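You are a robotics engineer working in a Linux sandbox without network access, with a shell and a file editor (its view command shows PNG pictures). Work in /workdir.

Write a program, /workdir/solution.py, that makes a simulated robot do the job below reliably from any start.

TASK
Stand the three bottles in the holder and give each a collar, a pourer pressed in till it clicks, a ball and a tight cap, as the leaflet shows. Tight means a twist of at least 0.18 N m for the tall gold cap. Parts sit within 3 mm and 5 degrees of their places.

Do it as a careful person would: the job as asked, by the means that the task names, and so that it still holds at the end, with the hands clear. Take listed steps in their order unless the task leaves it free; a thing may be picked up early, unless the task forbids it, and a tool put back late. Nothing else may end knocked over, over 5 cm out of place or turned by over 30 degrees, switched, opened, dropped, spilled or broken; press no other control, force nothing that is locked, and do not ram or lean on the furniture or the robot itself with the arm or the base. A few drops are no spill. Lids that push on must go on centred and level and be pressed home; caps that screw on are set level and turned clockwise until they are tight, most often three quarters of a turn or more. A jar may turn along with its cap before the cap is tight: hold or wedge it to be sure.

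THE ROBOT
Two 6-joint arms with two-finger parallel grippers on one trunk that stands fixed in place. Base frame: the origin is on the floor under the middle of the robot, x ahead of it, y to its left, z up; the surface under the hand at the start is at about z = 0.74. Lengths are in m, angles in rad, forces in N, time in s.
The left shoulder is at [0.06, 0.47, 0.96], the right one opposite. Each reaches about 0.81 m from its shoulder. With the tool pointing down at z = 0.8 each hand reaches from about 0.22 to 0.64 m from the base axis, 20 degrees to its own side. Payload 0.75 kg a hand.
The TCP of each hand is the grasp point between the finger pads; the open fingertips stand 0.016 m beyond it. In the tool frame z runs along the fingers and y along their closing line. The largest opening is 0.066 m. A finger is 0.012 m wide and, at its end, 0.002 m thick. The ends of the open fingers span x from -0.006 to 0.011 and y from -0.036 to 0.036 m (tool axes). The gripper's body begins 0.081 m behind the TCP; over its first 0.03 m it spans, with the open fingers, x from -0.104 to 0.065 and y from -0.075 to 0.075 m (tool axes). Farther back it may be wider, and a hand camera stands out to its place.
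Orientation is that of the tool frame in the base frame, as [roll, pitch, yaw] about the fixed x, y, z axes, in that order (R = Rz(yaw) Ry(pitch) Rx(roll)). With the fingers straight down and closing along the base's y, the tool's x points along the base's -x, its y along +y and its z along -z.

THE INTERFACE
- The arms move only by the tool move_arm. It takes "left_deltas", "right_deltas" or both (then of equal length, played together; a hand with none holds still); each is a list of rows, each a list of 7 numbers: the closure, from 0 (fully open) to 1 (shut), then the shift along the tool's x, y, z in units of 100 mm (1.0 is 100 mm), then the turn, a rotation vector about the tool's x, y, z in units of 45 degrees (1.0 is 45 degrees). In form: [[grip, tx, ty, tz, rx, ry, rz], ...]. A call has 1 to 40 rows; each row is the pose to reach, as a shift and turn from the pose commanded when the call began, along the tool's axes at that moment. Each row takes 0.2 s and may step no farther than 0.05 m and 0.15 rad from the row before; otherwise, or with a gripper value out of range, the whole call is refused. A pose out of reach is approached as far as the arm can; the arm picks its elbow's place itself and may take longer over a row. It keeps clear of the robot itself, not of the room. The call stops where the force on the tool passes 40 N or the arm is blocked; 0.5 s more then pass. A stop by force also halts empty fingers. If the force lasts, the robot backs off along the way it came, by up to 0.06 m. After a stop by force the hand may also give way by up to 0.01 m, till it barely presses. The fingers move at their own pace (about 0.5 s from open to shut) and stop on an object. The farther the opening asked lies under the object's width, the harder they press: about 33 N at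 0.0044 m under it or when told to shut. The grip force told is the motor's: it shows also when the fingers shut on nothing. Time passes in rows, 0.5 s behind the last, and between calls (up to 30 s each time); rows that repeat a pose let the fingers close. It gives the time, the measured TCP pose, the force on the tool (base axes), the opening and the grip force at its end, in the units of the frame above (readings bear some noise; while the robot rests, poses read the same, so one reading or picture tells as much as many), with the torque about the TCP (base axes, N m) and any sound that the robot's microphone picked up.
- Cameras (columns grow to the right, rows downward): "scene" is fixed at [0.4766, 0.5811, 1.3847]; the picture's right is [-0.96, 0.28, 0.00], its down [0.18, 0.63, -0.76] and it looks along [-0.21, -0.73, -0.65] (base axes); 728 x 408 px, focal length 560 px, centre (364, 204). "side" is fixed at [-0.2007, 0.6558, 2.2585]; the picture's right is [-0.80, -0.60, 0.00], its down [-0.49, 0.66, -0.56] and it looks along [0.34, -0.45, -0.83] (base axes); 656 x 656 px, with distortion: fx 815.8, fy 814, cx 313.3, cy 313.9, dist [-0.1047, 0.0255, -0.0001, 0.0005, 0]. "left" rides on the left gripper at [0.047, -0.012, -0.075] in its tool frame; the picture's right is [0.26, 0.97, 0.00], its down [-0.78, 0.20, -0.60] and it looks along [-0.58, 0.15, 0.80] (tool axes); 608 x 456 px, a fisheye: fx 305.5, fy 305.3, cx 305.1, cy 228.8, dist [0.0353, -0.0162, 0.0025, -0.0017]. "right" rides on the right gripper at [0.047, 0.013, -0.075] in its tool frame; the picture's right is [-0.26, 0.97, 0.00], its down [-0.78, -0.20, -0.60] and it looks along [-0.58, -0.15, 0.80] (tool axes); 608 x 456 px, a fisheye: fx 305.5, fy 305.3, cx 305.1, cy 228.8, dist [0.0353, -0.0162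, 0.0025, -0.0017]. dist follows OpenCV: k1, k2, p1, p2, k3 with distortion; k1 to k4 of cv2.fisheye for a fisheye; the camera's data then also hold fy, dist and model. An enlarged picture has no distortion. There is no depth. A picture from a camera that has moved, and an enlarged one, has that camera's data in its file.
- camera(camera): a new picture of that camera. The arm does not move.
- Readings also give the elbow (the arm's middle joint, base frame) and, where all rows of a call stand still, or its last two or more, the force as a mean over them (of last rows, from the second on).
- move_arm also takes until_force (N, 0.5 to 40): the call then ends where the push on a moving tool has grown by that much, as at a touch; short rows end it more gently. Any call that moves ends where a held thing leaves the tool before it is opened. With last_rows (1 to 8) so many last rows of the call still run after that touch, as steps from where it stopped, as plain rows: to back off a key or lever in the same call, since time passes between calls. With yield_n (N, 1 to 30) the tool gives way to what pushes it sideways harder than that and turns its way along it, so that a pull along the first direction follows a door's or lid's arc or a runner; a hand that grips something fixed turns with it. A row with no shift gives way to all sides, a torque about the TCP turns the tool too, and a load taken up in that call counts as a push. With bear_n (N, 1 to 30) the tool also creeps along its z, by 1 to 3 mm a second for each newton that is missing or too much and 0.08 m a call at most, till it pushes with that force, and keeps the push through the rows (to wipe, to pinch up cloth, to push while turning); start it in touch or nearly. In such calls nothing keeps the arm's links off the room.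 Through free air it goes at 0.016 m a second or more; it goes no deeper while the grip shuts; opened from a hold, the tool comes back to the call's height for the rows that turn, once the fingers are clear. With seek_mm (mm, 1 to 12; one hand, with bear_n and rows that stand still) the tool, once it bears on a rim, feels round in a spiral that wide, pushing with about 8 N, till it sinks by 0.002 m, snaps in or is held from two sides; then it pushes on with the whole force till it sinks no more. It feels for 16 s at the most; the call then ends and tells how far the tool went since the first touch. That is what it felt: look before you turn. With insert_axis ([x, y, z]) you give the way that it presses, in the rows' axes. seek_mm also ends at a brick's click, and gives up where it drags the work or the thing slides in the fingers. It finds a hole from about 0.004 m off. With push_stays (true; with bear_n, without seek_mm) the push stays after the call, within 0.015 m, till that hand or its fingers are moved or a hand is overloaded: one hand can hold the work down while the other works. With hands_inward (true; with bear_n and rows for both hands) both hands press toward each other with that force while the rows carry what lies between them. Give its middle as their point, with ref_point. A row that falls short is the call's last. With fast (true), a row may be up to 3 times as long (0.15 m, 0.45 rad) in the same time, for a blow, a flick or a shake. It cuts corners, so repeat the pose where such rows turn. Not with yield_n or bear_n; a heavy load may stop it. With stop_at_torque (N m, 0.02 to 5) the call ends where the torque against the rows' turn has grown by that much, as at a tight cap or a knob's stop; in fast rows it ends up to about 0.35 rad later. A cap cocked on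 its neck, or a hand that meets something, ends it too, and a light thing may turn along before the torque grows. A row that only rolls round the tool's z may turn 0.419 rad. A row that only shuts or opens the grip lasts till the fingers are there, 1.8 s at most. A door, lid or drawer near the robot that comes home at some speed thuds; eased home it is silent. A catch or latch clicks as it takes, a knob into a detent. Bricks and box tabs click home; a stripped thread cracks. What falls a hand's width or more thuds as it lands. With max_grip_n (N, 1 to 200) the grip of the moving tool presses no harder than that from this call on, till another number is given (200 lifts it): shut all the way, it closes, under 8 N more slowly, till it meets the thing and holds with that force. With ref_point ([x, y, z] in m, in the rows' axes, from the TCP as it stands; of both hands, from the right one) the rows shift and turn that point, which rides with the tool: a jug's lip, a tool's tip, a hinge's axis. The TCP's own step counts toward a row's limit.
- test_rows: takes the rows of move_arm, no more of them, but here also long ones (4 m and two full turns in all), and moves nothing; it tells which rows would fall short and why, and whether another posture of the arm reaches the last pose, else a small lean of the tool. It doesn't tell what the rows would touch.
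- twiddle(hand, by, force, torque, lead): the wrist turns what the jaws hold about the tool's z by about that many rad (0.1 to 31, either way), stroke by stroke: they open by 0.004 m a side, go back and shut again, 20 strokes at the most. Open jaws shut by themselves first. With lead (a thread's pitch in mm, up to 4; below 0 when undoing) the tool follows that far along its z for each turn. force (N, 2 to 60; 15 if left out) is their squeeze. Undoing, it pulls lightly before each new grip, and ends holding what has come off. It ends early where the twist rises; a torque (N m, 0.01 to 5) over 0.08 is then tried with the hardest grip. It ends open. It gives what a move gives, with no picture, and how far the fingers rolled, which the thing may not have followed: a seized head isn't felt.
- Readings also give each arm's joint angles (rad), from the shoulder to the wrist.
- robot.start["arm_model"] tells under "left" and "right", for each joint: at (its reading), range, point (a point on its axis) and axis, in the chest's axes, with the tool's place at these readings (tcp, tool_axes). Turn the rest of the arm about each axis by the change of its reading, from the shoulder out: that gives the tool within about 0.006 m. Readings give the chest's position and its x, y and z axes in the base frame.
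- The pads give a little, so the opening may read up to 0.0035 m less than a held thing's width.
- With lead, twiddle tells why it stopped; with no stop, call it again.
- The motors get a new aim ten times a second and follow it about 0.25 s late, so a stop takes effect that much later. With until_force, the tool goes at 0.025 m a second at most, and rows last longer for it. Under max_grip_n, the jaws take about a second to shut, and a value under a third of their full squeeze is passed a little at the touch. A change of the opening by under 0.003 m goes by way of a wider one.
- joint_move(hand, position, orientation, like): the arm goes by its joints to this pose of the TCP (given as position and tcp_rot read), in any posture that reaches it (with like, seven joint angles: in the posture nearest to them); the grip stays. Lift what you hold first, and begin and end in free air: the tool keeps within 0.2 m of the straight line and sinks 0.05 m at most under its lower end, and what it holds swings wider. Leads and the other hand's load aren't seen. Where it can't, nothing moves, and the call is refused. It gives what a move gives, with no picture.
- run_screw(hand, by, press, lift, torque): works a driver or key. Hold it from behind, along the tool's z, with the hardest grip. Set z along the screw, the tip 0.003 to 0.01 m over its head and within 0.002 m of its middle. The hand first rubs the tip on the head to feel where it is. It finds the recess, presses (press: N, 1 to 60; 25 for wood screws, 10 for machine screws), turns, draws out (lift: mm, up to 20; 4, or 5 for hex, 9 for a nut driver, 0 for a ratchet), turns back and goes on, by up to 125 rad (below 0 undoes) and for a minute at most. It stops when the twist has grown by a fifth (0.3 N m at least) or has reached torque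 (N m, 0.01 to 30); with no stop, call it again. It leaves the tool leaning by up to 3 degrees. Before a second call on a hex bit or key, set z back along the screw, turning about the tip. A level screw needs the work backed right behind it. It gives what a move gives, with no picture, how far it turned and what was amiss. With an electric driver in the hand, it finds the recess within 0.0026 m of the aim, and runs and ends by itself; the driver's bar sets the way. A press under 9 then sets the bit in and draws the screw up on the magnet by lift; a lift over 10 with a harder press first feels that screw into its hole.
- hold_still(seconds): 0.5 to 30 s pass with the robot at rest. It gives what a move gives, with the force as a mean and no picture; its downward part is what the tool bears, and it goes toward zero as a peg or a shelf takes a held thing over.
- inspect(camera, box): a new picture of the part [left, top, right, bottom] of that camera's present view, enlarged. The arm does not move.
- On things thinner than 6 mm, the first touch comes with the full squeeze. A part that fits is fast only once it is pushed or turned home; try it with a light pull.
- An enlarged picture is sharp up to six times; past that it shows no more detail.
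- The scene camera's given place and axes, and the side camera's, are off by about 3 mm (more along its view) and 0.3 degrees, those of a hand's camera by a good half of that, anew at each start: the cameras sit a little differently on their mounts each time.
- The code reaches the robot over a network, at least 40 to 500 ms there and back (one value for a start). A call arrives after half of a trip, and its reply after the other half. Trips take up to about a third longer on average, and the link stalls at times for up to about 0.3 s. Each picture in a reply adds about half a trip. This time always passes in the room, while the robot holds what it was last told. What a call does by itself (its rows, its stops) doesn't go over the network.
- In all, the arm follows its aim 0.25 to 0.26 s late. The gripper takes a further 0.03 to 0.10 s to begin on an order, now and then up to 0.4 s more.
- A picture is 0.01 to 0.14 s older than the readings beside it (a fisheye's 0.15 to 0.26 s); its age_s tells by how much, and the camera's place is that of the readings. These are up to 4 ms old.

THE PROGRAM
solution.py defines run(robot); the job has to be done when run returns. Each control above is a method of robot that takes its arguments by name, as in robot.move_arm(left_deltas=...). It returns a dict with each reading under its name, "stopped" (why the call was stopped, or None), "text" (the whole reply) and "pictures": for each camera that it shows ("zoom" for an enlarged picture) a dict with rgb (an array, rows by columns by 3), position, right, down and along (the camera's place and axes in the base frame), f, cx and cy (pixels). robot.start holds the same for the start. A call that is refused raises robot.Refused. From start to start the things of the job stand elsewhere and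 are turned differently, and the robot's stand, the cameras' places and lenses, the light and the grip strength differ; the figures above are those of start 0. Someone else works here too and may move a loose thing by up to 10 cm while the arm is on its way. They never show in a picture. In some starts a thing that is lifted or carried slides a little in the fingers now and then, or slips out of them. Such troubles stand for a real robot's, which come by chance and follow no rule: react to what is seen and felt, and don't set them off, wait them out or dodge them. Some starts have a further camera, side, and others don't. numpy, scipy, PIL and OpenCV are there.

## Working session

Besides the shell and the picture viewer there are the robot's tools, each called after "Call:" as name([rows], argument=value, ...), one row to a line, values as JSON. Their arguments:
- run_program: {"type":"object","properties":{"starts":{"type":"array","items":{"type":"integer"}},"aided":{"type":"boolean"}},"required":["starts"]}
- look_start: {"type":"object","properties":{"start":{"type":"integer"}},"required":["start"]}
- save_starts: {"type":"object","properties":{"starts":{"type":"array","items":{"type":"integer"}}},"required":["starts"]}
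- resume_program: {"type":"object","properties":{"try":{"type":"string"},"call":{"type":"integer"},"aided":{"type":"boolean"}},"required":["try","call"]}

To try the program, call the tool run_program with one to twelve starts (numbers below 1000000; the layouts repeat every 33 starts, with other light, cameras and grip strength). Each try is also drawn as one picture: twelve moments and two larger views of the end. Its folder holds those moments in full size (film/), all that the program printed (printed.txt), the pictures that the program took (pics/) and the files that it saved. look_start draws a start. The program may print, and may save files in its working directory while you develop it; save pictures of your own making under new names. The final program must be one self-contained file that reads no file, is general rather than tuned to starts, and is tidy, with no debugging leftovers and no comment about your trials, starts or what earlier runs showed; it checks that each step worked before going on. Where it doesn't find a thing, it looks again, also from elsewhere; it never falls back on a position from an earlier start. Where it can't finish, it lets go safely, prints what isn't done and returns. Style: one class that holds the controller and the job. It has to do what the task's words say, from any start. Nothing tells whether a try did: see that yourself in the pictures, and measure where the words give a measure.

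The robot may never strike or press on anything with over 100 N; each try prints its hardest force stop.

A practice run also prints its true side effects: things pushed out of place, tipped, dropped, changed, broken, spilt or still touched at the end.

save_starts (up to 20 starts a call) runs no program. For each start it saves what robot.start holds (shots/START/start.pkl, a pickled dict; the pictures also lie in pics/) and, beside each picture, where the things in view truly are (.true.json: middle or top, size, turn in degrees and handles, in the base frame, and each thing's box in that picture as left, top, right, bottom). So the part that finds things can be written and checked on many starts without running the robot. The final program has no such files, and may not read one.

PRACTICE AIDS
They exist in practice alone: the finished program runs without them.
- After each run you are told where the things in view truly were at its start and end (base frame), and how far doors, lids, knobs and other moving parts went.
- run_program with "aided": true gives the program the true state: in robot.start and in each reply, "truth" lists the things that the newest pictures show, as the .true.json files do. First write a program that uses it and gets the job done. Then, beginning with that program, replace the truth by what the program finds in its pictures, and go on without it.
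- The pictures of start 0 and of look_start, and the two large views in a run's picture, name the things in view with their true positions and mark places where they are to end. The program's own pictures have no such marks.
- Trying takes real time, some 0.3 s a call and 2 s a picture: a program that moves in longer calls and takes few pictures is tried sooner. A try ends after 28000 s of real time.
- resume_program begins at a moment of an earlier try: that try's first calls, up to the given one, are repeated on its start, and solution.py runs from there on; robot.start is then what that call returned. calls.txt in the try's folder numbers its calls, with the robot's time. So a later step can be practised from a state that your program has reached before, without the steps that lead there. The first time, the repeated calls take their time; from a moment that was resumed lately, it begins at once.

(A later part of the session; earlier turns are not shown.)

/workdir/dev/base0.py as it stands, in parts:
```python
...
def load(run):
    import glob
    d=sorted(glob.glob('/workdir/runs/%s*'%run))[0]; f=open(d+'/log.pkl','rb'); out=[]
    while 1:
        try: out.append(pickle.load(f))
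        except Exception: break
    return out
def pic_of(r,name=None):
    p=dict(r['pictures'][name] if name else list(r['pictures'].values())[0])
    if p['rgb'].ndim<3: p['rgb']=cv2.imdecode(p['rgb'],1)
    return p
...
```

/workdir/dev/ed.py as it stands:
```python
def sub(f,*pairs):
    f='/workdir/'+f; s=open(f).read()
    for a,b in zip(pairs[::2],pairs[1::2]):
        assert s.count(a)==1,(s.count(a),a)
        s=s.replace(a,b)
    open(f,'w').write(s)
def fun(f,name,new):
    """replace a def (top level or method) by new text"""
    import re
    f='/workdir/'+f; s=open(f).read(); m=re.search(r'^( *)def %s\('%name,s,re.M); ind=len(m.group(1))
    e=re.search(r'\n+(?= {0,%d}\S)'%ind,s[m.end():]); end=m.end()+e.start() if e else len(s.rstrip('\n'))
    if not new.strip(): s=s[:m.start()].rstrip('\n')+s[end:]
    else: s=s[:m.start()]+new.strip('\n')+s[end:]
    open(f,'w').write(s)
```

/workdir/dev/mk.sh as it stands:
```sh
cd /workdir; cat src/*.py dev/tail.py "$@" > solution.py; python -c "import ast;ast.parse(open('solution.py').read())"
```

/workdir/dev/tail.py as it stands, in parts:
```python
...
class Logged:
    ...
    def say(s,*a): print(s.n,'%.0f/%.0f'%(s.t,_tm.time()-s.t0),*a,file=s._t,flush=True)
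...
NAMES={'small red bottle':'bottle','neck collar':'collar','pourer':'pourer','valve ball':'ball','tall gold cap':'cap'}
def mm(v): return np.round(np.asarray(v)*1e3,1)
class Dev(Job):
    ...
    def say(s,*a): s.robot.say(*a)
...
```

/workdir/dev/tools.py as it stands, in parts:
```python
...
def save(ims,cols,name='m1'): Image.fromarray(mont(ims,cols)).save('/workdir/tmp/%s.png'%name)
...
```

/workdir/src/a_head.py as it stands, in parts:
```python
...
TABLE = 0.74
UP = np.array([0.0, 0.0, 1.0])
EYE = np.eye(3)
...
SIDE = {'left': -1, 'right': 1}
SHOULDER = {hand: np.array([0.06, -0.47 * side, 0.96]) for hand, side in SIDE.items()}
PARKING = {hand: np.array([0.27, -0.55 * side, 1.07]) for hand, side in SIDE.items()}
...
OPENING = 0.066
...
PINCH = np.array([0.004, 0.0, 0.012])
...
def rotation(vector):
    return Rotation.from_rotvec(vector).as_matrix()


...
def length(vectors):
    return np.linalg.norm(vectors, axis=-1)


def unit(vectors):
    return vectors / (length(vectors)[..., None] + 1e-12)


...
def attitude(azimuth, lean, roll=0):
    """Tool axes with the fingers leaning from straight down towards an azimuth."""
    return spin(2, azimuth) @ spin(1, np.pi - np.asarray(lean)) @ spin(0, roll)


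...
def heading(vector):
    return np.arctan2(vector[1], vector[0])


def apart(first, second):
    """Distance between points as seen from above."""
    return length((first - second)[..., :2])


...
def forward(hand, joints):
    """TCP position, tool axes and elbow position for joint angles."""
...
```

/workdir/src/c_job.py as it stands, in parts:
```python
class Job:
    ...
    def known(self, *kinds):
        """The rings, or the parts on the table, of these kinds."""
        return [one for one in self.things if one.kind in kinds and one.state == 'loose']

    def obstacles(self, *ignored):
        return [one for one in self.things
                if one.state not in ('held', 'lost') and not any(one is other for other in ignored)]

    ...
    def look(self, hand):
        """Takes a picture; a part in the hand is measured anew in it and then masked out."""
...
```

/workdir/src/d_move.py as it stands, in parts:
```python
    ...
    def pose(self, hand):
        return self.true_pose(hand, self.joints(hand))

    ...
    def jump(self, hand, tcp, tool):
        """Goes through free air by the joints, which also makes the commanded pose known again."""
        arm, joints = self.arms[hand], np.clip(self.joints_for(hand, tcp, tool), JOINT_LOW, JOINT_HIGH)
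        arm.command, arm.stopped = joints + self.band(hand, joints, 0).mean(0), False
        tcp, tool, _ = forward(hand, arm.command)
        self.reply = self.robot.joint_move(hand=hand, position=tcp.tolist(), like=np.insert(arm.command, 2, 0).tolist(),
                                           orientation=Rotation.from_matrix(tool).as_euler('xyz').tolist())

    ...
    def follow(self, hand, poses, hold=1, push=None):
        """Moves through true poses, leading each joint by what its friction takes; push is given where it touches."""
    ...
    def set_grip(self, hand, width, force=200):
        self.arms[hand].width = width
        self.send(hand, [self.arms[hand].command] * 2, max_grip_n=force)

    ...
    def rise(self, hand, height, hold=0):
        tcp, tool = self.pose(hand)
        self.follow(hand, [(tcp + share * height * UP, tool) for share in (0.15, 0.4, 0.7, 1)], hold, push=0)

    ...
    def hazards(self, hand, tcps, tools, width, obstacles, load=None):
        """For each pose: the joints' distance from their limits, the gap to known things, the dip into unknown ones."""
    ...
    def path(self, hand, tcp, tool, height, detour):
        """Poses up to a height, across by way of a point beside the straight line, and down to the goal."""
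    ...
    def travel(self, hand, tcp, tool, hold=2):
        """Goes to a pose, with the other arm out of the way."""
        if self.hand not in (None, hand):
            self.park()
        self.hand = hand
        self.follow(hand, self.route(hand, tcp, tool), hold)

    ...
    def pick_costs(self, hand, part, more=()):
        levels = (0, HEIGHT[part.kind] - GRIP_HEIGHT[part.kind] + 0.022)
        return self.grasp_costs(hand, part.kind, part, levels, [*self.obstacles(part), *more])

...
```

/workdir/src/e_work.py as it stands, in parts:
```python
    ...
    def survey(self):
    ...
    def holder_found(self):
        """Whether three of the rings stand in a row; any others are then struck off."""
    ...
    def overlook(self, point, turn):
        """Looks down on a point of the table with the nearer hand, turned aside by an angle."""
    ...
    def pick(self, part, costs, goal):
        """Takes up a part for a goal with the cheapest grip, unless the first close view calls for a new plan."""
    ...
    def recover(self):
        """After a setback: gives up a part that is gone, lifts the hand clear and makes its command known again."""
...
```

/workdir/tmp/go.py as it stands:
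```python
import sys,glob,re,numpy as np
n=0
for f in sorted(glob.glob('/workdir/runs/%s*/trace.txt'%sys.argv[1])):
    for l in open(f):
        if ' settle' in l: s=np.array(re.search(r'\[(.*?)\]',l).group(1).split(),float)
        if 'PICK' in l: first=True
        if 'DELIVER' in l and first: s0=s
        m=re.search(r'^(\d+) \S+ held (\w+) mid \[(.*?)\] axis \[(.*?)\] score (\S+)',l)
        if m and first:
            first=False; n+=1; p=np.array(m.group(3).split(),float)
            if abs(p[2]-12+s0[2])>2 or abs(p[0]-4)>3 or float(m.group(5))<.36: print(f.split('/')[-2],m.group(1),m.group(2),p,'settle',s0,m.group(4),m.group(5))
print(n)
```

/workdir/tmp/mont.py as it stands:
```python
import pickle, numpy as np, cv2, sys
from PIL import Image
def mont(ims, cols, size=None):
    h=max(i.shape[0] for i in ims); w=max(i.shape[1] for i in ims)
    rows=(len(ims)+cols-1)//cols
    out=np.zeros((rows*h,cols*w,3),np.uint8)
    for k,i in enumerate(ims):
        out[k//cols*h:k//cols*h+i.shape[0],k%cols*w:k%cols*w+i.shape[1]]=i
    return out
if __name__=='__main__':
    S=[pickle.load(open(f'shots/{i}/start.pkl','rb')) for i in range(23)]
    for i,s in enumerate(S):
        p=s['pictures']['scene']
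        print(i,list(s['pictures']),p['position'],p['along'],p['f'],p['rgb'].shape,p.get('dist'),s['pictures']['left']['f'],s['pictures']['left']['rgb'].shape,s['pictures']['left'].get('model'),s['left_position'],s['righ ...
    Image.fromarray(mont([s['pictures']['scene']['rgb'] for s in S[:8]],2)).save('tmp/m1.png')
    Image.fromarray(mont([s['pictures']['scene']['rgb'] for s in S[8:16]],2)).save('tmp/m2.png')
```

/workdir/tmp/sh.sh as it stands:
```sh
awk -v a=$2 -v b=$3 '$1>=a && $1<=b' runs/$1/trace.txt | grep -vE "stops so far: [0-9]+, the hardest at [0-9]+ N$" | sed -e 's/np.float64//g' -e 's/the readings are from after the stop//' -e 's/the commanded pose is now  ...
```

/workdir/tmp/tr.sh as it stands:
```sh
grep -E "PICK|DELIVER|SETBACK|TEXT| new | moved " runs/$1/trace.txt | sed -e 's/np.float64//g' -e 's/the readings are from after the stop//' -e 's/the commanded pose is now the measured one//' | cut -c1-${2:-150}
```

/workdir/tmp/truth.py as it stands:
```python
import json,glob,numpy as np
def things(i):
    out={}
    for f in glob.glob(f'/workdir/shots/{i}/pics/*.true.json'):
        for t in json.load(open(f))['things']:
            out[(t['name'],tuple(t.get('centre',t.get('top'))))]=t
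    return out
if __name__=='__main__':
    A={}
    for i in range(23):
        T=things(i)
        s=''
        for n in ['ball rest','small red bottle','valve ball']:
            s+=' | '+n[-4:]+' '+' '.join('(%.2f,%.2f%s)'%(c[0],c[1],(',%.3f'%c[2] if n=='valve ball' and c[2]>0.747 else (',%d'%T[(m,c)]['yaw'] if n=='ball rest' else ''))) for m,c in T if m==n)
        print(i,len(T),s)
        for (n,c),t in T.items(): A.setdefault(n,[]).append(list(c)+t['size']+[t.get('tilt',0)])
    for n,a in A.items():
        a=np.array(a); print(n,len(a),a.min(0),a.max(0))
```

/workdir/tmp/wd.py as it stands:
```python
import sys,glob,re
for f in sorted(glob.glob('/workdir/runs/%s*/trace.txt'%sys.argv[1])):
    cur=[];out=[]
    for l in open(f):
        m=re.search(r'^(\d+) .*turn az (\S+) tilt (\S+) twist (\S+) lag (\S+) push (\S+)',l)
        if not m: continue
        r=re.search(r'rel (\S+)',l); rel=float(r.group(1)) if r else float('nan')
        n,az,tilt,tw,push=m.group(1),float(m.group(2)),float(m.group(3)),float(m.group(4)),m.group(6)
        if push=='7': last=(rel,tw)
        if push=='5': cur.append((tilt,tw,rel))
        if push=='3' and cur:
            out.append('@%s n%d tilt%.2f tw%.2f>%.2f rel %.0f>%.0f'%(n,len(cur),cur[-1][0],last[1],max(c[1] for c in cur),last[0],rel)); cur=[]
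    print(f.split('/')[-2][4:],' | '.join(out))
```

Call:
run_program(starts=[45,46,14,15,16,17,20,21], aided=true)

```text
start 45: the program ran to its end; ended at 760 s after 353 calls; force stops 0; side effects: none; picture: runs/025_start45/film.png
truly, at the start (base frame, m): small red bottle middle [0.275, 0.126, 0.815], turned 104.0 degrees; neck collar middle [0.215, -0.479, 0.746], turned -107.0 degrees; valve ball middle [0.373, -0.058, 0.752], turned 41.0 degrees; small red bottle middle [0.399, 0.151, 0.815], turned 162.0 degrees; neck collar middle [0.301, -0.353, 0.746], turned 22.0 degrees; valve ball middle [0.549, -0.227, 0.746], turned -70.0 degrees; small red bottle middle [0.229, 0.293, 0.815], turned 151.0 degrees; neck collar middle [0.421, -0.408, 0.746], turned 109.0 degrees; valve ball middle [0.428, -0.12, 0.746], turned -153.0 degrees; pourer middle [0.227, -0.142, 0.753], turned 162.0 degrees; tall gold cap middle [0.275, -0.267, 0.759], turned -136.0 degrees; pourer middle [0.569, -0.067, 0.753], turned 81.0 degrees; tall gold cap middle [0.636, -0.384, 0.759], turned 144.0 degrees; pourer middle [0.484, -0.282, 0.753], turned 95.0 degrees; tall gold cap middle [0.367, -0.326, 0.759], turned 147.0 degrees; ball rest middle [0.485, -0.13, 0.744], turned -90.0 degrees
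truly, at the end (base frame, m): small red bottle middle [0.36, -0.192, 0.821], turned 74.0 degrees; neck collar middle [0.36, -0.192, 0.872], turned -46.0 degrees; small red bottle middle [0.359, -0.1, 0.821], turned 116.0 degrees; neck collar middle [0.359, -0.007, 0.872], turned 55.0 degrees; valve ball middle [0.36, -0.193, 0.906], turned -51.0 degrees; small red bottle middle [0.36, -0.008, 0.821], turned 43.0 degrees; neck collar middle [0.36, -0.1, 0.872], turned 151.0 degrees; valve ball middle [0.359, -0.1, 0.906], turned -129.0 degrees; pourer middle [0.36, -0.192, 0.898], turned 142.0 degrees; tall gold cap middle [0.275, -0.267, 0.759], turned -136.0 degrees; pourer middle [0.36, -0.008, 0.898], turned 104.0 degrees; tall gold cap middle [0.636, -0.384, 0.759], turned 144.0 degrees; pourer middle [0.359, -0.1, 0.898], turned 128.0 degrees; tall gold cap middle [0.367, -0.326, 0.759], turned 147.0 degrees
Trying again: a ball is not where it was.
Not done: bottle place 1 has no ball; bottle place 1 has no cap; bottle place 2 has no cap; bottle place 3 has no cap.

start 46: the program ran to its end; ended at 963 s after 599 calls; force stops 0; side effects: none; picture: runs/025_start46/film.png
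truly, at the start (base frame, m): small red bottle middle [0.332, 0.071, 0.815], turned -140.0 degrees; neck collar middle [0.493, -0.513, 0.746], turned 121.0 degrees; valve ball middle [0.269, -0.105, 0.746], turned -137.0 degrees; small red bottle middle [0.288, 0.195, 0.815], turned 120.0 degrees; neck collar middle [0.443, -0.366, 0.746], turned -93.0 degrees; valve ball middle [0.303, -0.06, 0.746], turned -160.0 degrees; small red bottle middle [0.533, 0.307, 0.815], turned -68.0 degrees; neck collar middle [0.681, -0.366, 0.746], turned -50.0 degrees; valve ball middle [0.48, 0.064, 0.746], turned -76.0 degrees; pourer middle [0.588, -0.304, 0.753], turned 72.0 degrees; tall gold cap middle [0.426, -0.295, 0.759], turned 177.0 degrees; pourer middle [0.319, -0.211, 0.753], turned 163.0 degrees; tall gold cap middle [0.247, -0.358, 0.759], turned 108.0 degrees; pourer middle [0.576, -0.395, 0.753], turned 180.0 degrees; tall gold cap middle [0.446, -0.423, 0.759], turned 1.0 degrees; ball rest middle [0.535, -0.13, 0.744], turned -90.0 degrees
truly, at the end (base frame, m): small red bottle middle [0.411, -0.192, 0.821], turned 11.0 degrees; neck collar middle [0.411, -0.192, 0.872], turned -17.0 degrees; valve ball middle [0.411, -0.101, 0.906], turned 39.0 degrees; small red bottle middle [0.41, -0.1, 0.821], turned -48.0 degrees; neck collar middle [0.41, -0.1, 0.872], turned 115.0 degrees; valve ball middle [0.411, -0.192, 0.906], turned -37.0 degrees; small red bottle middle [0.41, -0.008, 0.821], turned 6.0 degrees; neck collar middle [0.41, -0.007, 0.872], turned -175.0 degrees; valve ball middle [0.409, -0.007, 0.906], turned -151.0 degrees; pourer middle [0.41, -0.1, 0.898], turned -74.0 degrees; tall gold cap middle [0.411, -0.192, 0.898], turned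 180.0 degrees; pourer middle [0.41, -0.008, 0.898], turned 78.0 degrees; tall gold cap middle [0.41, -0.008, 0.898], turned 52.0 degrees; pourer middle [0.411, -0.192, 0.898], turned 31.0 degrees; tall gold cap middle [0.41, -0.1, 0.898], turned 35.0 degrees
Trying again: a collar is not where it was.
All three bottles are finished.

start 14: the program crashed; ended at 140 s after 72 calls; force stops 0; side effects: cl bottle is still touched; cl bottle does not stay where it was left; picture: runs/025_start14/film.png
truly, at the start (base frame, m): small red bottle middle [0.304, -0.065, 0.815], turned -22.0 degrees; neck collar middle [0.248, -0.204, 0.746], turned -46.0 degrees; valve ball middle [0.323, -0.146, 0.746], turned 69.0 degrees; small red bottle middle [0.306, 0.128, 0.815], turned 50.0 degrees; neck collar middle [0.36, -0.323, 0.746], turned -84.0 degrees; valve ball middle [0.331, 0.028, 0.746], turned -69.0 degrees; small red bottle middle [0.509, 0.12, 0.815], turned 129.0 degrees; neck collar middle [0.493, -0.204, 0.746], turned -110.0 degrees; valve ball middle [0.39, -0.268, 0.746], turned 140.0 degrees; pourer middle [0.489, -0.278, 0.753], turned -76.0 degrees; tall gold cap middle [0.345, -0.462, 0.759], turned 112.0 degrees; pourer middle [0.327, -0.204, 0.753], turned 120.0 degrees; tall gold cap middle [0.595, -0.248, 0.759], turned 97.0 degrees; pourer middle [0.398, -0.468, 0.753], turned 92.0 degrees; tall gold cap middle [0.625, -0.417, 0.759], turned -69.0 degrees; ball rest middle [0.535, -0.08, 0.744], turned -90.0 degrees
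truly, at the end (base frame, m): small red bottle middle [0.462, -0.204, 0.844], turned -37.0 degrees; neck collar middle [0.248, -0.204, 0.746], turned -46.0 degrees; valve ball middle [0.323, -0.146, 0.746], turned 69.0 degrees; small red bottle middle [0.409, 0.042, 0.821], turned 49.0 degrees; neck collar middle [0.36, -0.323, 0.746], turned -84.0 degrees; valve ball middle [0.433, 0.242, 0.746], turned -28.0 degrees; small red bottle middle [0.509, 0.12, 0.815], turned 129.0 degrees; neck collar middle [0.493, -0.204, 0.746], turned -110.0 degrees; valve ball middle [0.39, -0.268, 0.746], turned 140.0 degrees; pourer middle [0.489, -0.278, 0.753], turned -76.0 degrees; tall gold cap middle [0.345, -0.462, 0.759], turned 112.0 degrees; pourer middle [0.327, -0.204, 0.753], turned 120.0 degrees; tall gold cap middle [0.595, -0.248, 0.759], turned 97.0 degrees; pourer middle [0.398, -0.468, 0.753], turned 92.0 degrees; tall gold cap middle [0.625, -0.417, 0.759], turned -69.0 degrees; ball rest middle [0.535, -0.08, 0.744], turned -90.0 degrees
  r = _umath_linalg.det(a, signature=signature)
Traceback (most recent call last):
  File "solution.py", line 1356, in run
    Dev(Logged(robot)).run()
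    ~~~~~~~~~~~~~~~~~~~~~~^^
  File "solution.py", line 1280, in run
    working = working and setbacks < 40 and self.advance() and bool(self.undone())
                                            ~~~~~~~~~~~~^^
  File "solution.py", line 1318, in advance
    s.save('state%d'%s.robot.n); return Job.advance(s)
                                        ~~~~~~~~~~~^^^
  File "solution.py", line 1239, in advance
    self.deliver(self.hand)
    ~~~~~~~~~~~~^^^^^^^^^^^
  File "solution.py", line 1121, in deliver
    self.travel(hand, start + 0.001 * UP - tool @ load.foot, tool, 0)
    ~~~~~~~~~~~^^^^^^^^^^^^^^^^^^^^^^^^^^^^^^^^^^^^^^^^^^^^^^^^^^^^^^
  File "solution.py", line 856, in travel
    self.follow(hand, self.route(hand, tcp, tool), hold)
                      ~~~~~~~~~~^^^^^^^^^^^^^^^^^
  File "solution.py", line 1345, in route
    t=_tm.time(); r=Job.route(s,*a); s.say(' route',a[0],a[1],s.last_route,len(r),'rows %.1fs'%(_tm.time()-t)); return r
                    ~~~~~~~~~^^^^^^
  File "solution.py", line 840, in route
    tcps, tools = self.path(hand, tcp, tool, height, detour)
                  ~~~~~~~~~^^^^^^^^^^^^^^^^^^^^^^^^^^^^^^^^^
  File "solution.py", line 816, in path
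    lean = rotvec(facing.T @ spin(2, -turn) @ tool)
  File "solution.py", line 92, in rotvec
    return Rotation.from_matrix(matrix).as_rotvec()
           ~~~~~~~~~~~~~~~~~~~~^^^^^^^^
  File "scipy/spatial/transform/_rotation.pyx", line 1159, in scipy.spatial.transform._rotation.Rotation.from_matrix
numpy.linalg.LinAlgError: SVD did not converge

start 15: the program ran to its end; ended at 439 s after 161 calls; force stops 0; side effects: none; picture: runs/025_start15/film.png
truly, at the start (base frame, m): small red bottle middle [0.479, 0.165, 0.815], turned 76.0 degrees; neck collar middle [0.445, -0.292, 0.746], turned 148.0 degrees; valve ball middle [0.611, -0.286, 0.746], turned -31.0 degrees; small red bottle middle [0.572, 0.136, 0.815], turned 155.0 degrees; neck collar middle [0.547, -0.415, 0.746], turned 99.0 degrees; valve ball middle [0.513, -0.339, 0.746], turned 101.0 degrees; small red bottle middle [0.268, 0.017, 0.815], turned 29.0 degrees; neck collar middle [0.277, -0.222, 0.746], turned 95.0 degrees; valve ball middle [0.363, 0.06, 0.746], turned -149.0 degrees; pourer middle [0.251, -0.137, 0.753], turned 116.0 degrees; tall gold cap middle [0.322, -0.115, 0.759], turned -43.0 degrees; pourer middle [0.341, -0.487, 0.753], turned -15.0 degrees; tall gold cap middle [0.518, 0.044, 0.759], turned -74.0 degrees; pourer middle [0.55, -0.289, 0.753], turned 47.0 degrees; tall gold cap middle [0.31, -0.426, 0.759], turned -150.0 degrees; ball rest middle [0.535, -0.13, 0.744], turned -90.0 degrees
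truly, at the end (base frame, m): small red bottle middle [0.41, -0.009, 0.821], turned 67.0 degrees; neck collar middle [0.445, -0.292, 0.746], turned 148.0 degrees; valve ball middle [0.611, -0.286, 0.746], turned -31.0 degrees; small red bottle middle [0.409, -0.1, 0.821], turned 125.0 degrees; neck collar middle [0.547, -0.415, 0.746], turned 99.0 degrees; valve ball middle [0.513, -0.339, 0.746], turned 101.0 degrees; small red bottle middle [0.29, 0.067, 0.77], turned 15.0 degrees; neck collar middle [0.277, -0.222, 0.746], turned 95.0 degrees; valve ball middle [0.363, 0.06, 0.746], turned -149.0 degrees; pourer middle [0.251, -0.137, 0.753], turned 116.0 degrees; tall gold cap middle [0.322, -0.115, 0.759], turned -43.0 degrees; pourer middle [0.341, -0.487, 0.753], turned -15.0 degrees; tall gold cap middle [0.518, 0.044, 0.759], turned -74.0 degrees; pourer middle [0.55, -0.289, 0.753], turned 47.0 degrees; tall gold cap middle [0.31, -0.426, 0.759], turned -150.0 degrees
Trying again: the right arm was stopped: stopped in row 11 (right hand): the held thing left the tool; the commanded pose is now the measured one.
Not done: bottle place 1 has no collar; bottle place 1 has no pourer; bottle place 1 has no ball; bottle place 1 has no cap; bottle place 2 has no collar; bottle place 2 has no pourer; bottle place 2 has no ball; bottle place 2 has no cap; bottle place 3 has no bottle; bottle place 3 has no collar; bottle place 3 has no pourer; bottle place 3 has no ball; bottle place 3 has no cap.

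start 16: the program ran to its end; ended at 887 s after 570 calls; force stops 0; side effects: none; picture: runs/025_start16/film.png
truly, at the start (base frame, m): small red bottle middle [0.396, 0.097, 0.815], turned 152.0 degrees; neck collar middle [0.293, -0.458, 0.746], turned 3.0 degrees; valve ball middle [0.388, -0.031, 0.746], turned 55.0 degrees; small red bottle middle [0.27, 0.006, 0.815], turned -102.0 degrees; neck collar middle [0.395, -0.489, 0.746], turned 23.0 degrees; valve ball middle [0.239, -0.062, 0.746], turned 82.0 degrees; small red bottle middle [0.254, 0.158, 0.815], turned 151.0 degrees; neck collar middle [0.575, -0.472, 0.746], turned -67.0 degrees; valve ball middle [0.228, -0.15, 0.746], turned -44.0 degrees; pourer middle [0.446, -0.052, 0.753], turned 93.0 degrees; tall gold cap middle [0.424, -0.17, 0.759], turned 2.0 degrees; pourer middle [0.247, -0.248, 0.753], turned 131.0 degrees; tall gold cap middle [0.38, -0.587, 0.759], turned -20.0 degrees; pourer middle [0.461, -0.386, 0.753], turned -142.0 degrees; tall gold cap middle [0.666, -0.436, 0.759], turned -139.0 degrees; leaflet middle [0.63, -0.066, 0.873], turned -88.0 degrees
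truly, at the end (base frame, m): small red bottle middle [0.36, -0.108, 0.821], turned -30.0 degrees; neck collar middle [0.359, -0.292, 0.872], turned -152.0 degrees; valve ball middle [0.358, -0.291, 0.906], turned -173.0 degrees; small red bottle middle [0.359, -0.292, 0.821], turned 32.0 degrees; neck collar middle [0.36, -0.201, 0.872], turned -117.0 degrees; valve ball middle [0.359, -0.201, 0.906], turned -175.0 degrees; small red bottle middle [0.359, -0.2, 0.821], turned -49.0 degrees; neck collar middle [0.359, -0.109, 0.872], turned 161.0 degrees; valve ball middle [0.361, -0.109, 0.906], turned 137.0 degrees; pourer middle [0.359, -0.292, 0.898], turned -111.0 degrees; tall gold cap middle [0.359, -0.2, 0.898], turned -7.0 degrees; pourer middle [0.359, -0.2, 0.898], turned -56.0 degrees; tall gold cap middle [0.36, -0.108, 0.898], turned 38.0 degrees; pourer middle [0.36, -0.108, 0.898], turned 77.0 degrees; tall gold cap middle [0.359, -0.292, 0.898], turned -123.0 degrees
All three bottles are finished.

start 17: the program ran to its end; ended at 1069 s after 605 calls; force stops 0; side effects: none; picture: runs/025_start17/film.png
truly, at the start (base frame, m): small red bottle middle [0.291, 0.157, 0.815], turned -76.0 degrees; neck collar middle [0.437, 0.143, 0.746], turned 154.0 degrees; valve ball middle [0.28, 0.083, 0.746], turned 41.0 degrees; small red bottle middle [0.478, 0.341, 0.815], turned 69.0 degrees; neck collar middle [0.321, -0.459, 0.746], turned 75.0 degrees; valve ball middle [0.261, -0.176, 0.746], turned -105.0 degrees; small red bottle middle [0.494, 0.448, 0.815], turned -9.0 degrees; neck collar middle [0.577, -0.421, 0.746], turned -10.0 degrees; valve ball middle [0.445, -0.212, 0.746], turned -146.0 degrees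; pourer middle [0.427, -0.083, 0.753], turned -21.0 degrees; tall gold cap middle [0.397, -0.287, 0.759], turned 70.0 degrees; pourer middle [0.468, -0.328, 0.753], turned 30.0 degrees; tall gold cap middle [0.51, -0.173, 0.759], turned 160.0 degrees; pourer middle [0.485, -0.257, 0.753], turned 89.0 degrees; tall gold cap middle [0.454, -0.415, 0.759], turned -82.0 degrees; ball rest middle [0.485, -0.03, 0.744], turned -90.0 degrees
truly, at the end (base frame, m): small red bottle middle [0.36, -0.092, 0.821], turned -47.0 degrees; neck collar middle [0.36, 0.093, 0.872], turned -45.0 degrees; valve ball middle [0.36, 0.093, 0.906], turned -116.0 degrees; small red bottle middle [0.36, -0.001, 0.821], turned -153.0 degrees; neck collar middle [0.36, 0.0, 0.872], turned -44.0 degrees; valve ball middle [0.36, -0.001, 0.906], turned 90.0 degrees; small red bottle middle [0.36, 0.093, 0.821], turned 113.0 degrees; neck collar middle [0.36, -0.092, 0.872], turned -151.0 degrees; valve ball middle [0.359, -0.093, 0.906], turned 87.0 degrees; pourer middle [0.36, 0.093, 0.898], turned -158.0 degrees; tall gold cap middle [0.36, 0.093, 0.898], turned 147.0 degrees; pourer middle [0.36, -0.001, 0.898], turned -29.0 degrees; tall gold cap middle [0.36, -0.092, 0.898], turned 163.0 degrees; pourer middle [0.36, -0.092, 0.898], turned -76.0 degrees; tall gold cap middle [0.36, -0.001, 0.898], turned -45.0 degrees
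All three bottles are finished.

start 20: the program ran to its end; ended at 1011 s after 649 calls; force stops 0; side effects: none; picture: runs/025_start20/film.png
truly, at the start (base frame, m): small red bottle middle [0.415, 0.152, 0.815], turned 24.0 degrees; neck collar middle [0.534, -0.42, 0.746], turned 123.0 degrees; valve ball middle [0.228, -0.071, 0.746], turned -85.0 degrees; small red bottle middle [0.515, 0.199, 0.815], turned 10.0 degrees; neck collar middle [0.216, -0.26, 0.746], turned 48.0 degrees; valve ball middle [0.437, 0.056, 0.746], turned -2.0 degrees; small red bottle middle [0.56, 0.014, 0.815], turned 37.0 degrees; neck collar middle [0.402, -0.381, 0.746], turned -92.0 degrees; valve ball middle [0.436, -0.082, 0.746], turned -74.0 degrees; pourer middle [0.483, -0.249, 0.753], turned -178.0 degrees; tall gold cap middle [0.309, -0.288, 0.759], turned 71.0 degrees; pourer middle [0.43, -0.007, 0.753], turned 108.0 degrees; tall gold cap middle [0.571, -0.183, 0.759], turned 84.0 degrees; pourer middle [0.318, -0.363, 0.753], turned -59.0 degrees; tall gold cap middle [0.508, -0.31, 0.759], turned 31.0 degrees; ball rest middle [0.485, -0.13, 0.744], turned -90.0 degrees
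truly, at the end (base frame, m): small red bottle middle [0.36, -0.008, 0.821], turned 178.0 degrees; neck collar middle [0.361, -0.192, 0.872], turned -26.0 degrees; valve ball middle [0.36, -0.1, 0.906], turned 135.0 degrees; small red bottle middle [0.36, -0.1, 0.821], turned 154.0 degrees; neck collar middle [0.359, -0.007, 0.872], turned 142.0 degrees; valve ball middle [0.361, -0.007, 0.906], turned -144.0 degrees; small red bottle middle [0.361, -0.192, 0.821], turned -120.0 degrees; neck collar middle [0.361, -0.1, 0.872], turned 110.0 degrees; valve ball middle [0.361, -0.191, 0.906], turned 142.0 degrees; pourer middle [0.36, -0.008, 0.898], turned 27.0 degrees; tall gold cap middle [0.361, -0.192, 0.898], turned 66.0 degrees; pourer middle [0.361, -0.192, 0.898], turned -80.0 degrees; tall gold cap middle [0.36, -0.008, 0.898], turned 102.0 degrees; pourer middle [0.36, -0.1, 0.898], turned 135.0 degrees; tall gold cap middle [0.36, -0.1, 0.898], turned 36.0 degrees
All three bottles are finished.

start 21: the program ran to its end; ended at 1035 s after 597 calls; force stops 0; side effects: none; picture: runs/025_start21/film.png
truly, at the start (base frame, m): small red bottle middle [0.287, 0.037, 0.815], turned 179.0 degrees; neck collar middle [0.529, -0.413, 0.746], turned -154.0 degrees; valve ball middle [0.288, -0.145, 0.746], turned 178.0 degrees; small red bottle middle [0.457, 0.089, 0.815], turned -125.0 degrees; neck collar middle [0.296, -0.45, 0.746], turned 115.0 degrees; valve ball middle [0.692, -0.364, 0.746], turned 0.0 degrees; small red bottle middle [0.441, 0.269, 0.815], turned -73.0 degrees; neck collar middle [0.4, -0.354, 0.746], turned -97.0 degrees; valve ball middle [0.585, 0.028, 0.746], turned 33.0 degrees; pourer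 middle [0.518, -0.308, 0.753], turned 23.0 degrees; tall gold cap middle [0.249, -0.092, 0.759], turned -29.0 degrees; pourer middle [0.455, -0.522, 0.753], turned 94.0 degrees; tall gold cap middle [0.594, -0.058, 0.759], turned 75.0 degrees; pourer middle [0.294, -0.197, 0.753], turned -35.0 degrees; tall gold cap middle [0.266, -0.328, 0.759], turned 134.0 degrees; ball rest middle [0.535, -0.13, 0.744], turned -90.0 degrees
truly, at the end (base frame, m): small red bottle middle [0.41, -0.192, 0.821], turned -41.0 degrees; neck collar middle [0.41, -0.1, 0.872], turned 64.0 degrees; valve ball middle [0.41, -0.191, 0.906], turned -32.0 degrees; small red bottle middle [0.41, -0.1, 0.821], turned 35.0 degrees; neck collar middle [0.409, -0.009, 0.872], turned -103.0 degrees; valve ball middle [0.41, -0.1, 0.906], turned 176.0 degrees; small red bottle middle [0.41, -0.009, 0.821], turned 121.0 degrees; neck collar middle [0.41, -0.192, 0.872], turned 91.0 degrees; valve ball middle [0.409, -0.009, 0.906], turned -141.0 degrees; pourer middle [0.41, -0.1, 0.898], turned -127.0 degrees; tall gold cap middle [0.41, -0.1, 0.898], turned -57.0 degrees; pourer middle [0.41, -0.009, 0.898], turned -41.0 degrees; tall gold cap middle [0.41, -0.009, 0.898], turned 108.0 degrees; pourer middle [0.41, -0.192, 0.898], turned 123.0 degrees; tall gold cap middle [0.41, -0.192, 0.898], turned 116.0 degrees
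All three bottles are finished.
```

```bash
cd /workdir; python tmp/wd.py 025 | grep @; sh tmp/sh.sh 025_start14 68 73 | grep -v follow; echo; sh tmp/sh.sh 025_start15 70 76 | grep -v follow | head -12;  sh tmp/tr.sh 025_start15 | sed 's/  */ /g' | tail -5; echo; sh tmp/tr.sh 025_start45 | grep -E "ball|SETB" | sed 's/  */ /g'; grep "group ball" runs/025_start45/trace.txt
```

```text
start16 @391 n10 tilt0.18 tw0.09>0.51 rel 309>318 | @481 n9 tilt0.20 tw0.06>0.51 rel 284>292 | @564 n7 tilt0.20 tw0.05>0.45 rel 149>155
start17 @421 n8 tilt0.20 tw0.05>0.47 rel 142>150 | @508 n9 tilt0.20 tw0.06>0.47 rel 244>252 | @599 n9 tilt0.20 tw0.05>0.48 rel 318>327
start20 @440 n15 tilt0.20 tw0.09>0.41 rel 110>118 | @542 n14 tilt0.20 tw0.07>0.41 rel 168>174 | @643 n15 tilt0.20 tw0.12>0.35 rel 70>77
start21 @376 n14 tilt0.20 tw0.09>0.36 rel 196>203 | @472 n14 tilt0.20 tw0.10>0.39 rel 84>91 | @591 n12 tilt0.20 tw0.09>0.44 rel 6>13
start46 @383 n14 tilt0.20 tw0.07>0.40 rel 269>277 | @477 n14 tilt0.20 tw0.06>0.38 rel 183>191 | @593 n11 tilt0.19 tw0.10>0.42 rel 307>314
68 135/198 settle [ 0.9 1. -0.3]
70 137/200 DELIVER right bottle ring [ 0.411 -0.143 0.746] az 40
70 137/200 route right [ 0.466 -0.202 0.934] cost 0.21 h 0.946 via [0. 0.] gap 20 slack 0.58 dips 0 9 rows 0.0s
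72 140/205 held bottle mid [8. 0.3 3.5] axis [ 0.012 0.013 -1. ] score 0.25 share 0.72
72 140/205 spot ring [ 0.411 -0.143 0.746] d [ 0.4 -0.4 1.5] score 0.73 share 1.00 col 0.55

70 157/219 settle [ 4.3 -0.6 5.4]
71 158/220 settle [ 0.7 -2.2 5.4]
72 159/221 settle [-0.2 -1. 0.2]
73 159/223 TRUE [('bottle', [0.411, -0.1, 0.85], 125.0, 1, [0.774, 0.925])]
74 161/225 lower [ -0.7 -0.9 -10. ] left 18.8
75 162/226 lower [ -0.9 -0.3 -19.9] left 8.9
76 164/228 lower [ -0.1 -0.5 -28.3] left 0.5
29 89/141 SETBACK the right arm was stopped: stopped in row 11 (right hand): the held thing left the tool; 
33 94/146 PICK left bottle [0.48 0.167 0.74 ] lean 0.14 az 310 cost 2.2 ring [ 0.412 -0.007 0.746]
41 113/166 DELIVER left bottle ring [ 0.412 -0.007 0.746] az -60
58 134/191 PICK left bottle [0.574 0.138 0.74 ] lean 0.56 az 320 cost 5.9 ring [ 0.412 -0.099 0.746]
65 146/205 DELIVER left bottle ring [ 0.412 -0.099 0.746] az -70

19 46/101 PICK right ball [ 0.375 -0.058 0.74 ] lean 0.0 az 90 cost 18.7 spot [ 0.554 -0.388 0.74 ]
22 82/125 SETBACK a ball is not where it was
229 411/489 PICK right ball [ 0.553 -0.227 0.74 ] lean 0.0 az 180 cost 0.0 ring [ 0.363 -0.193 0.746]
237 426/504 DELIVER right ball ring [ 0.363 -0.193 0.746] az -160
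250 441/525 PICK right ball [ 0.431 -0.121 0.74 ] lean -0.35 az 350 cost 4.3 ring [ 0.363 -0.101 0.746]
258 459/540 DELIVER right ball ring [ 0.363 -0.101 0.746] az 10
19 46/87 group ball [ 0.431 -0.121  0.74 ] 4 0.45907700219817843
19 46/87 group ball [ 0.553 -0.227  0.74 ] 3 0.352041765320459
19 46/87 group ball [ 0.375 -0.058  0.74 ] 2 0.32675313481564455
19 46/87 group ball [ 0.378 -0.072  0.74 ] 1 0.25007779806990754
```

View /workdir/runs/025_start45/film.png

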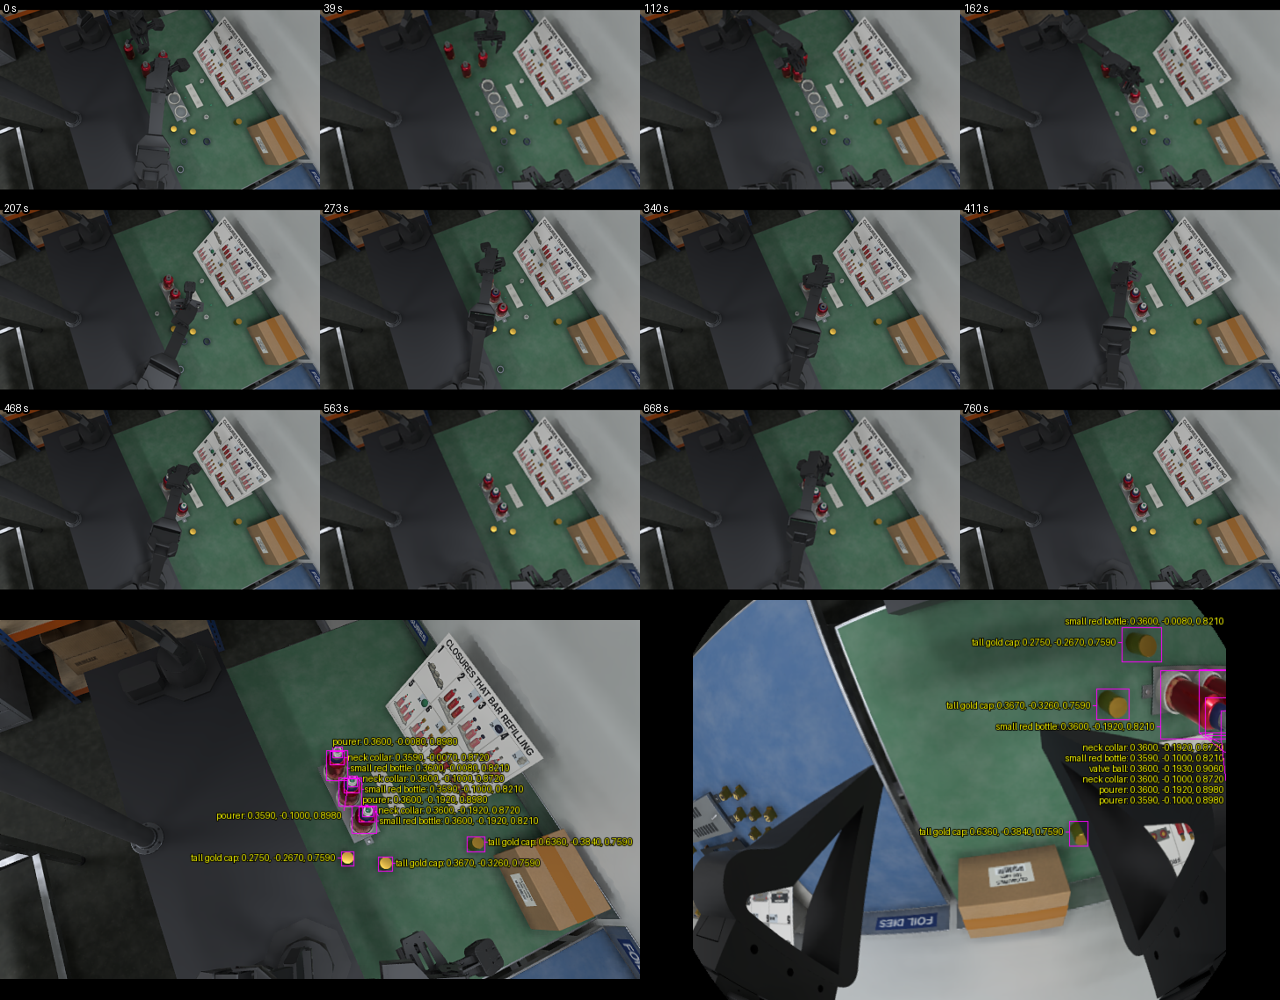

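```bash
cd /workdir && export OMP_NUM_THREADS=1 && sh tmp/sh.sh 025_start45 19 23 | grep -E "spot|route"; sh tmp/sh.sh 025_start15 27 33 | grep -vE "TEXT" | cut -c1-140; python - <<'E'
import sys; sys.path[:0]=['/workdir/dev']
from tools import *
L=load('025_start15')
for n,name,kw,r in L[27:33]:
    T=[t for t in r.get('truth') or [] if 'bottle' in t['name'] and t['centre'][0]<.4]
    print(n,name,r.get('time'),r.get('right_position'),r.get('right_gripper_width'),r.get('heard'),[(t['centre'],t['tilt']) for t in T],list(r['pictures']))
ims=[np.array(Image.open('runs/025_start45/v022.jpg')),np.array(Image.open('runs/025_start14/v072.jpg')),pic_of(L[29][3],'right')['rgb'],pic_of(L[32][3],'right')['rgb']]
save(ims,2)
E
```

```text
19 46/101 PICK right ball [ 0.375 -0.058 0.74 ] lean 0.0 az 90 cost 18.7 spot [ 0.554 -0.388 0.74 ]
19 46/101 route left [0.27 0.55 1.07] cost 0.37 h 1.082 via [0. 0.] gap 132 slack 0.07 dips 0 15 rows 0.0s
20 73/115 route right [ 0.375 -0.054 0.787] cost 0.51 h 1.075 via [0. 0.] gap 6 slack 0.02 dips 0 22 rows 0.0s
22 82/124 spot ball [ 0.375 -0.058 0.74 ] d [ 5.3 -4.7 -3. ] score 0.17 share 1.00 col 0.01
23 84/126 route right [ 0.27 -0.55 1.07] cost 0.51 h 1.082 via [0. 0.] gap 57 slack 0.02 dips 0 22 rows 0.0s
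28 86/138 follow r miss [ 1. -7. 1. -1. 3. 1.] .--.+. F [4.7, 11.8, -6.3] w 0.0265
28 86/138 DELIVER right bottle ring [ 0.412 -0.192 0.746] az 60
28 86/138 route right [ 0.483 -0.228 0.934] cost 0.33 h 0.946 via [0. 0.] gap 20 slack 0.35 dips 0 11 rows 0.0s
29 89/141 SETBACK the right arm was stopped: stopped in row 11 (right hand): the held thing left the tool; 
32 93/145 follow r miss [ 0. 17. 0. -2. 1. -0.] .--.+. F [0.6, -0.9, -8.2] w 0.014
33 94/146 plan bottle [[2.2, 6.5, 9.5], [2.9, 6.4, 10.7]] 0 0
33 94/146 PICK left bottle [0.48 0.167 0.74 ] lean 0.14 az 310 cost 2.2 ring [ 0.412 -0.007 0.746]
33 94/146 route right [ 0.27 -0.55 1.07] cost 0.43 h 1.082 via [0. 0.] gap 202 slack 0.27 dips 0 14 rows 0.0s
27 move_arm 84.6 [0.2699, 0.0198, 0.8804] 0.0265 None [([0.268, 0.017, 0.815], 0)] []
28 move_arm 86.2 [0.2702, 0.0203, 0.9069] 0.0265 None [([0.268, 0.017, 0.842], 0)] []
29 move_arm 89.1 [0.4181, -0.1505, 0.9419] 0.0 None [([0.29, 0.067, 0.77], 90)] []
30 move_arm 90.0 [0.4172, -0.1495, 0.9418] 0.0 None [([0.29, 0.067, 0.77], 90)] []
31 move_arm 91.2 [0.4172, -0.1493, 0.9422] 0.014 None [([0.29, 0.067, 0.77], 90)] []
32 move_arm 92.8 [0.417, -0.1492, 0.9903] 0.014 None [([0.29, 0.067, 0.77], 90)] []Traceback (most recent call last):
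  File "<stdin>", line 7, in <module>
  File "/workdir/dev/base0.py", line 55, in pic_of
    p=dict(r['pictures'][name] if name else list(r['pictures'].values())[0])
           ~~~~~~~~~~~~~^^^^^^
KeyError: 'right'
```

```bash
cd /workdir && export OMP_NUM_THREADS=1 && python - <<'E'
import sys; sys.path[:0]=['/workdir/dev']
from tools import *
L=load('025_start45')
for n,name,kw,r in L[20:26]:
    print(n,[t['centre'] for t in r.get('truth') or [] if 'valve' in t['name']])
L=load('025_start15')
C=[x for x in L if x[1]=='camera' and x[2]['camera']!='scene' and x[0]>78]
ims=[np.array(Image.open('runs/025_start45/v022.jpg')),np.array(Image.open('runs/025_start14/v072.jpg')),pic_of(C[2][3])['rgb'],pic_of(C[7][3])['rgb']]
print([(x[0],x[2]['camera'][0]) for x in C])
save(ims,2)
E
```

```text
20 [[0.549, -0.227, 0.746], [0.428, -0.12, 0.746]]
21 [[0.549, -0.227, 0.746], [0.428, -0.12, 0.746]]
22 [[0.373, -0.058, 0.752], [0.549, -0.227, 0.746], [0.428, -0.12, 0.746]]
23 [[0.373, -0.058, 0.752], [0.549, -0.227, 0.746], [0.428, -0.12, 0.746]]
24 [[0.373, -0.058, 0.752], [0.549, -0.227, 0.746], [0.428, -0.12, 0.746]]
25 [[0.373, -0.058, 0.752], [0.549, -0.227, 0.746], [0.428, -0.12, 0.746]]
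[(83, 'r'), (85, 'r'), (87, 'r'), (89, 'r'), (91, 'r'), (93, 'r'), (95, 'r'), (97, 'r'), (99, 'r'), (101, 'r'), (104, 'l'), (106, 'l'), (109, 'r'), (111, 'r'), (113, 'r'), (116, 'l'), (118, 'l'), (120, 'l'), (123, 'r'), (125, 'r'), (127, 'r'), (130, 'l'), (132, 'l'), (134, 'l'), (137, 'r'), (139, 'r'), (141, 'r'), (143, 'r'), (145, 'r'), (147, 'r'), (149, 'r'), (151, 'r'), (153, 'r'), (155, 'r'), (158, 'l'), (160, 'l')]
```

View /workdir/tmp/m1.png

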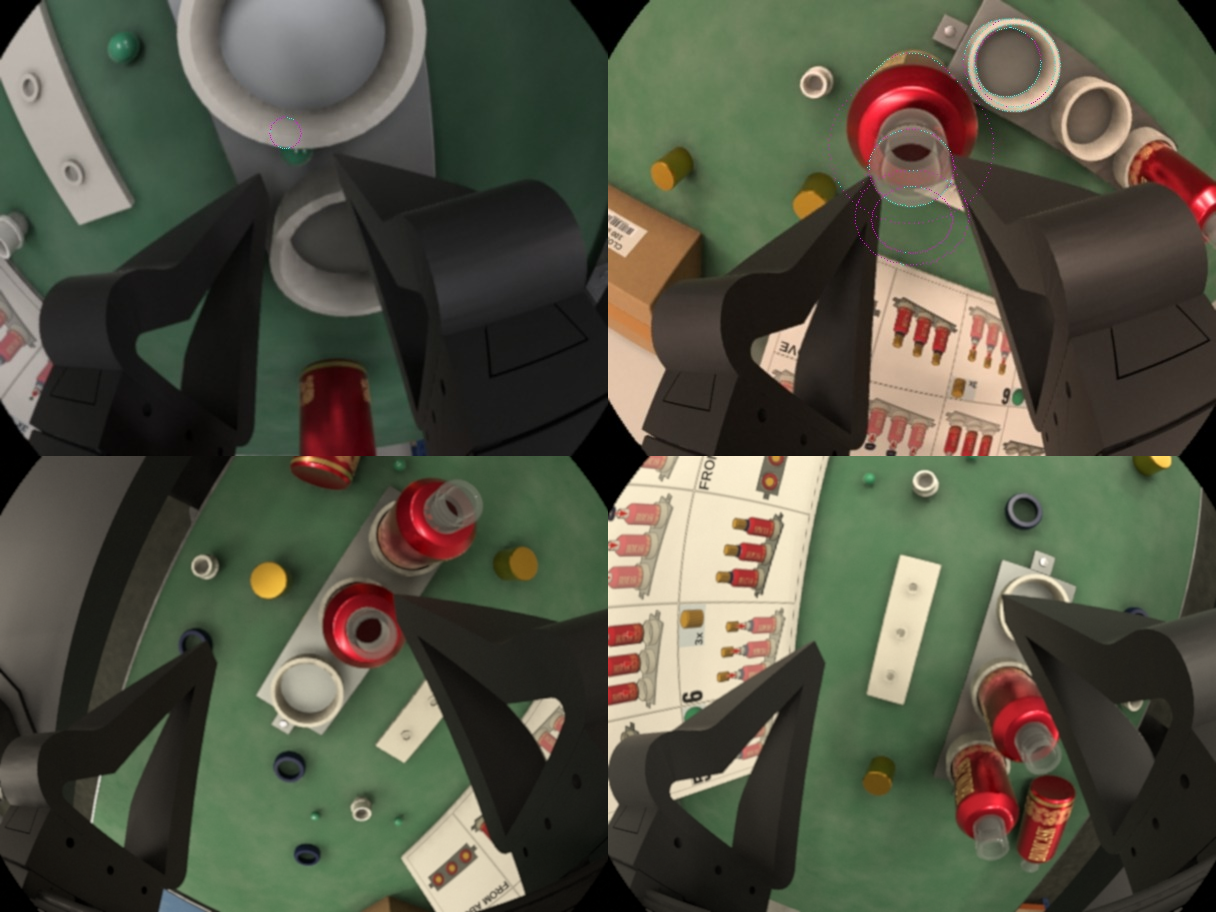

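```bash
cd /workdir && export OMP_NUM_THREADS=1
python - <<'E'
import sys; sys.path[:0]=['dev']
from ed import sub,fun
fun('src/a_head.py','swing','''
def swing(source, target):
    """The smallest rotation that takes one unit vector to another."""
    normal = np.cross(source, target)
    return rotation((unit(normal) if length(normal) > 1e-7 else EYE[0]) * np.arctan2(length(normal), source @ target))
''')
E
cat > dev/exp4.py <<'E'

def run(robot):
    s=Dev(Logged(robot)); rng=np.random.default_rng(int(robot.start['left_position'][0]*1e4))
    for h in SIDE: s.jump(h,PARKING[h],attitude(0,0))
    s.survey(); s.holder_found(); s.last_seen=s.known('ring')[1].foot
    todo=[(p,i) for k in ('cap','collar','pourer','ball','bottle') for i,p in enumerate(s.known(k)) if k!='bottle' or i<2]
    for part,i in todo:
        try:
            costs=np.array([s.pick_costs(h,part) for h in SIDE]); part.charted=True; p0=part.foot.copy()
            s.pick(part,costs,s.known('ring')[1]); h=s.hand; arm=s.arms[h]; tcp,tool=s.pose(h)
            if i==2 and part.kind!='ball':
                for a in (1.57,-1.57):
                    az=heading(tcp-SHOULDER[h])+a; P=[(np.r_[tcp[:2],TABLE+.2],attitude(az,l)) for l in np.linspace(0,2.2,16)]
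                    if s.hazards(h,np.array([p[0] for p in P]),np.array([p[1] for p in P]),.04,[])[0].min()>-.25: break
                s.travel(h,*P[0]); s.follow(h,P); s.set_grip(h,OPENING); s.follow(h,P[::-1]); how='flip'
            else:
                lift=.025 if i==0 or part.kind=='bottle' else .14
                d=unit((s.last_seen-tcp)*[1,1,0]); s.rise(h,lift)
                tcp,tool=forward(h,arm.command)[:2]; v=.02 if i==0 else .04
                rows=[[1 if k<2 else 0,*((d*v*k)@tool*10),0,0,0] for k in (1,2,3)]
                s.reply=s.robot.move_arm(**{h+'_deltas':np.array(rows,float).tolist()},max_grip_n=200); how='lift %.2f'%lift
                arm.width=OPENING; s.jump(h,*s.pose(h))
            arm.load=None; s.robot.hold_still(seconds=2)
            s.overlook(p0,0); T=list(s.robot.truth); s.robot.camera(camera='scene'); T+=s.robot.truth
            c=[t for t in T if NAMES.get(t['name'])==part.kind]; t=min(c,key=lambda t:apart(np.array(t['centre']),p0))
            print(part.kind,how,mm(np.array(t['centre'])-p0).round(),t['tilt'])
            q=np.array(t['centre']); part.foot=np.r_[q[:2],TABLE]; part.state='loose'
            s.say('DROPPED',part.kind,t)
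            if t['tilt']>20 and part.kind!='ball' and q[2]>.7:
                s.overlook(part.foot,1.5); h=s.hand
                for a in (1.5,-.6,-2.6):
                    tool=attitude(heading(q-SHOULDER[h])+a,0); tcp=q+.055*UP-tool@PINCH
                    sl,g,_=s.hazards(h,tcp[None],tool[None],OPENING,s.obstacles(part))
                    if sl[0]>0 and g[0]>.01:
                        part.state='lost'; s.travel(h,tcp,tool); s.look(h); s.say('CLOSE',part.kind); s.rise(h,.05); part.state='loose'
        except Setback as e:
            print('setback',e); s.recover()
    s.save('end')
E
sh dev/mk.sh dev/exp4.py
```

```text
(no output)
```

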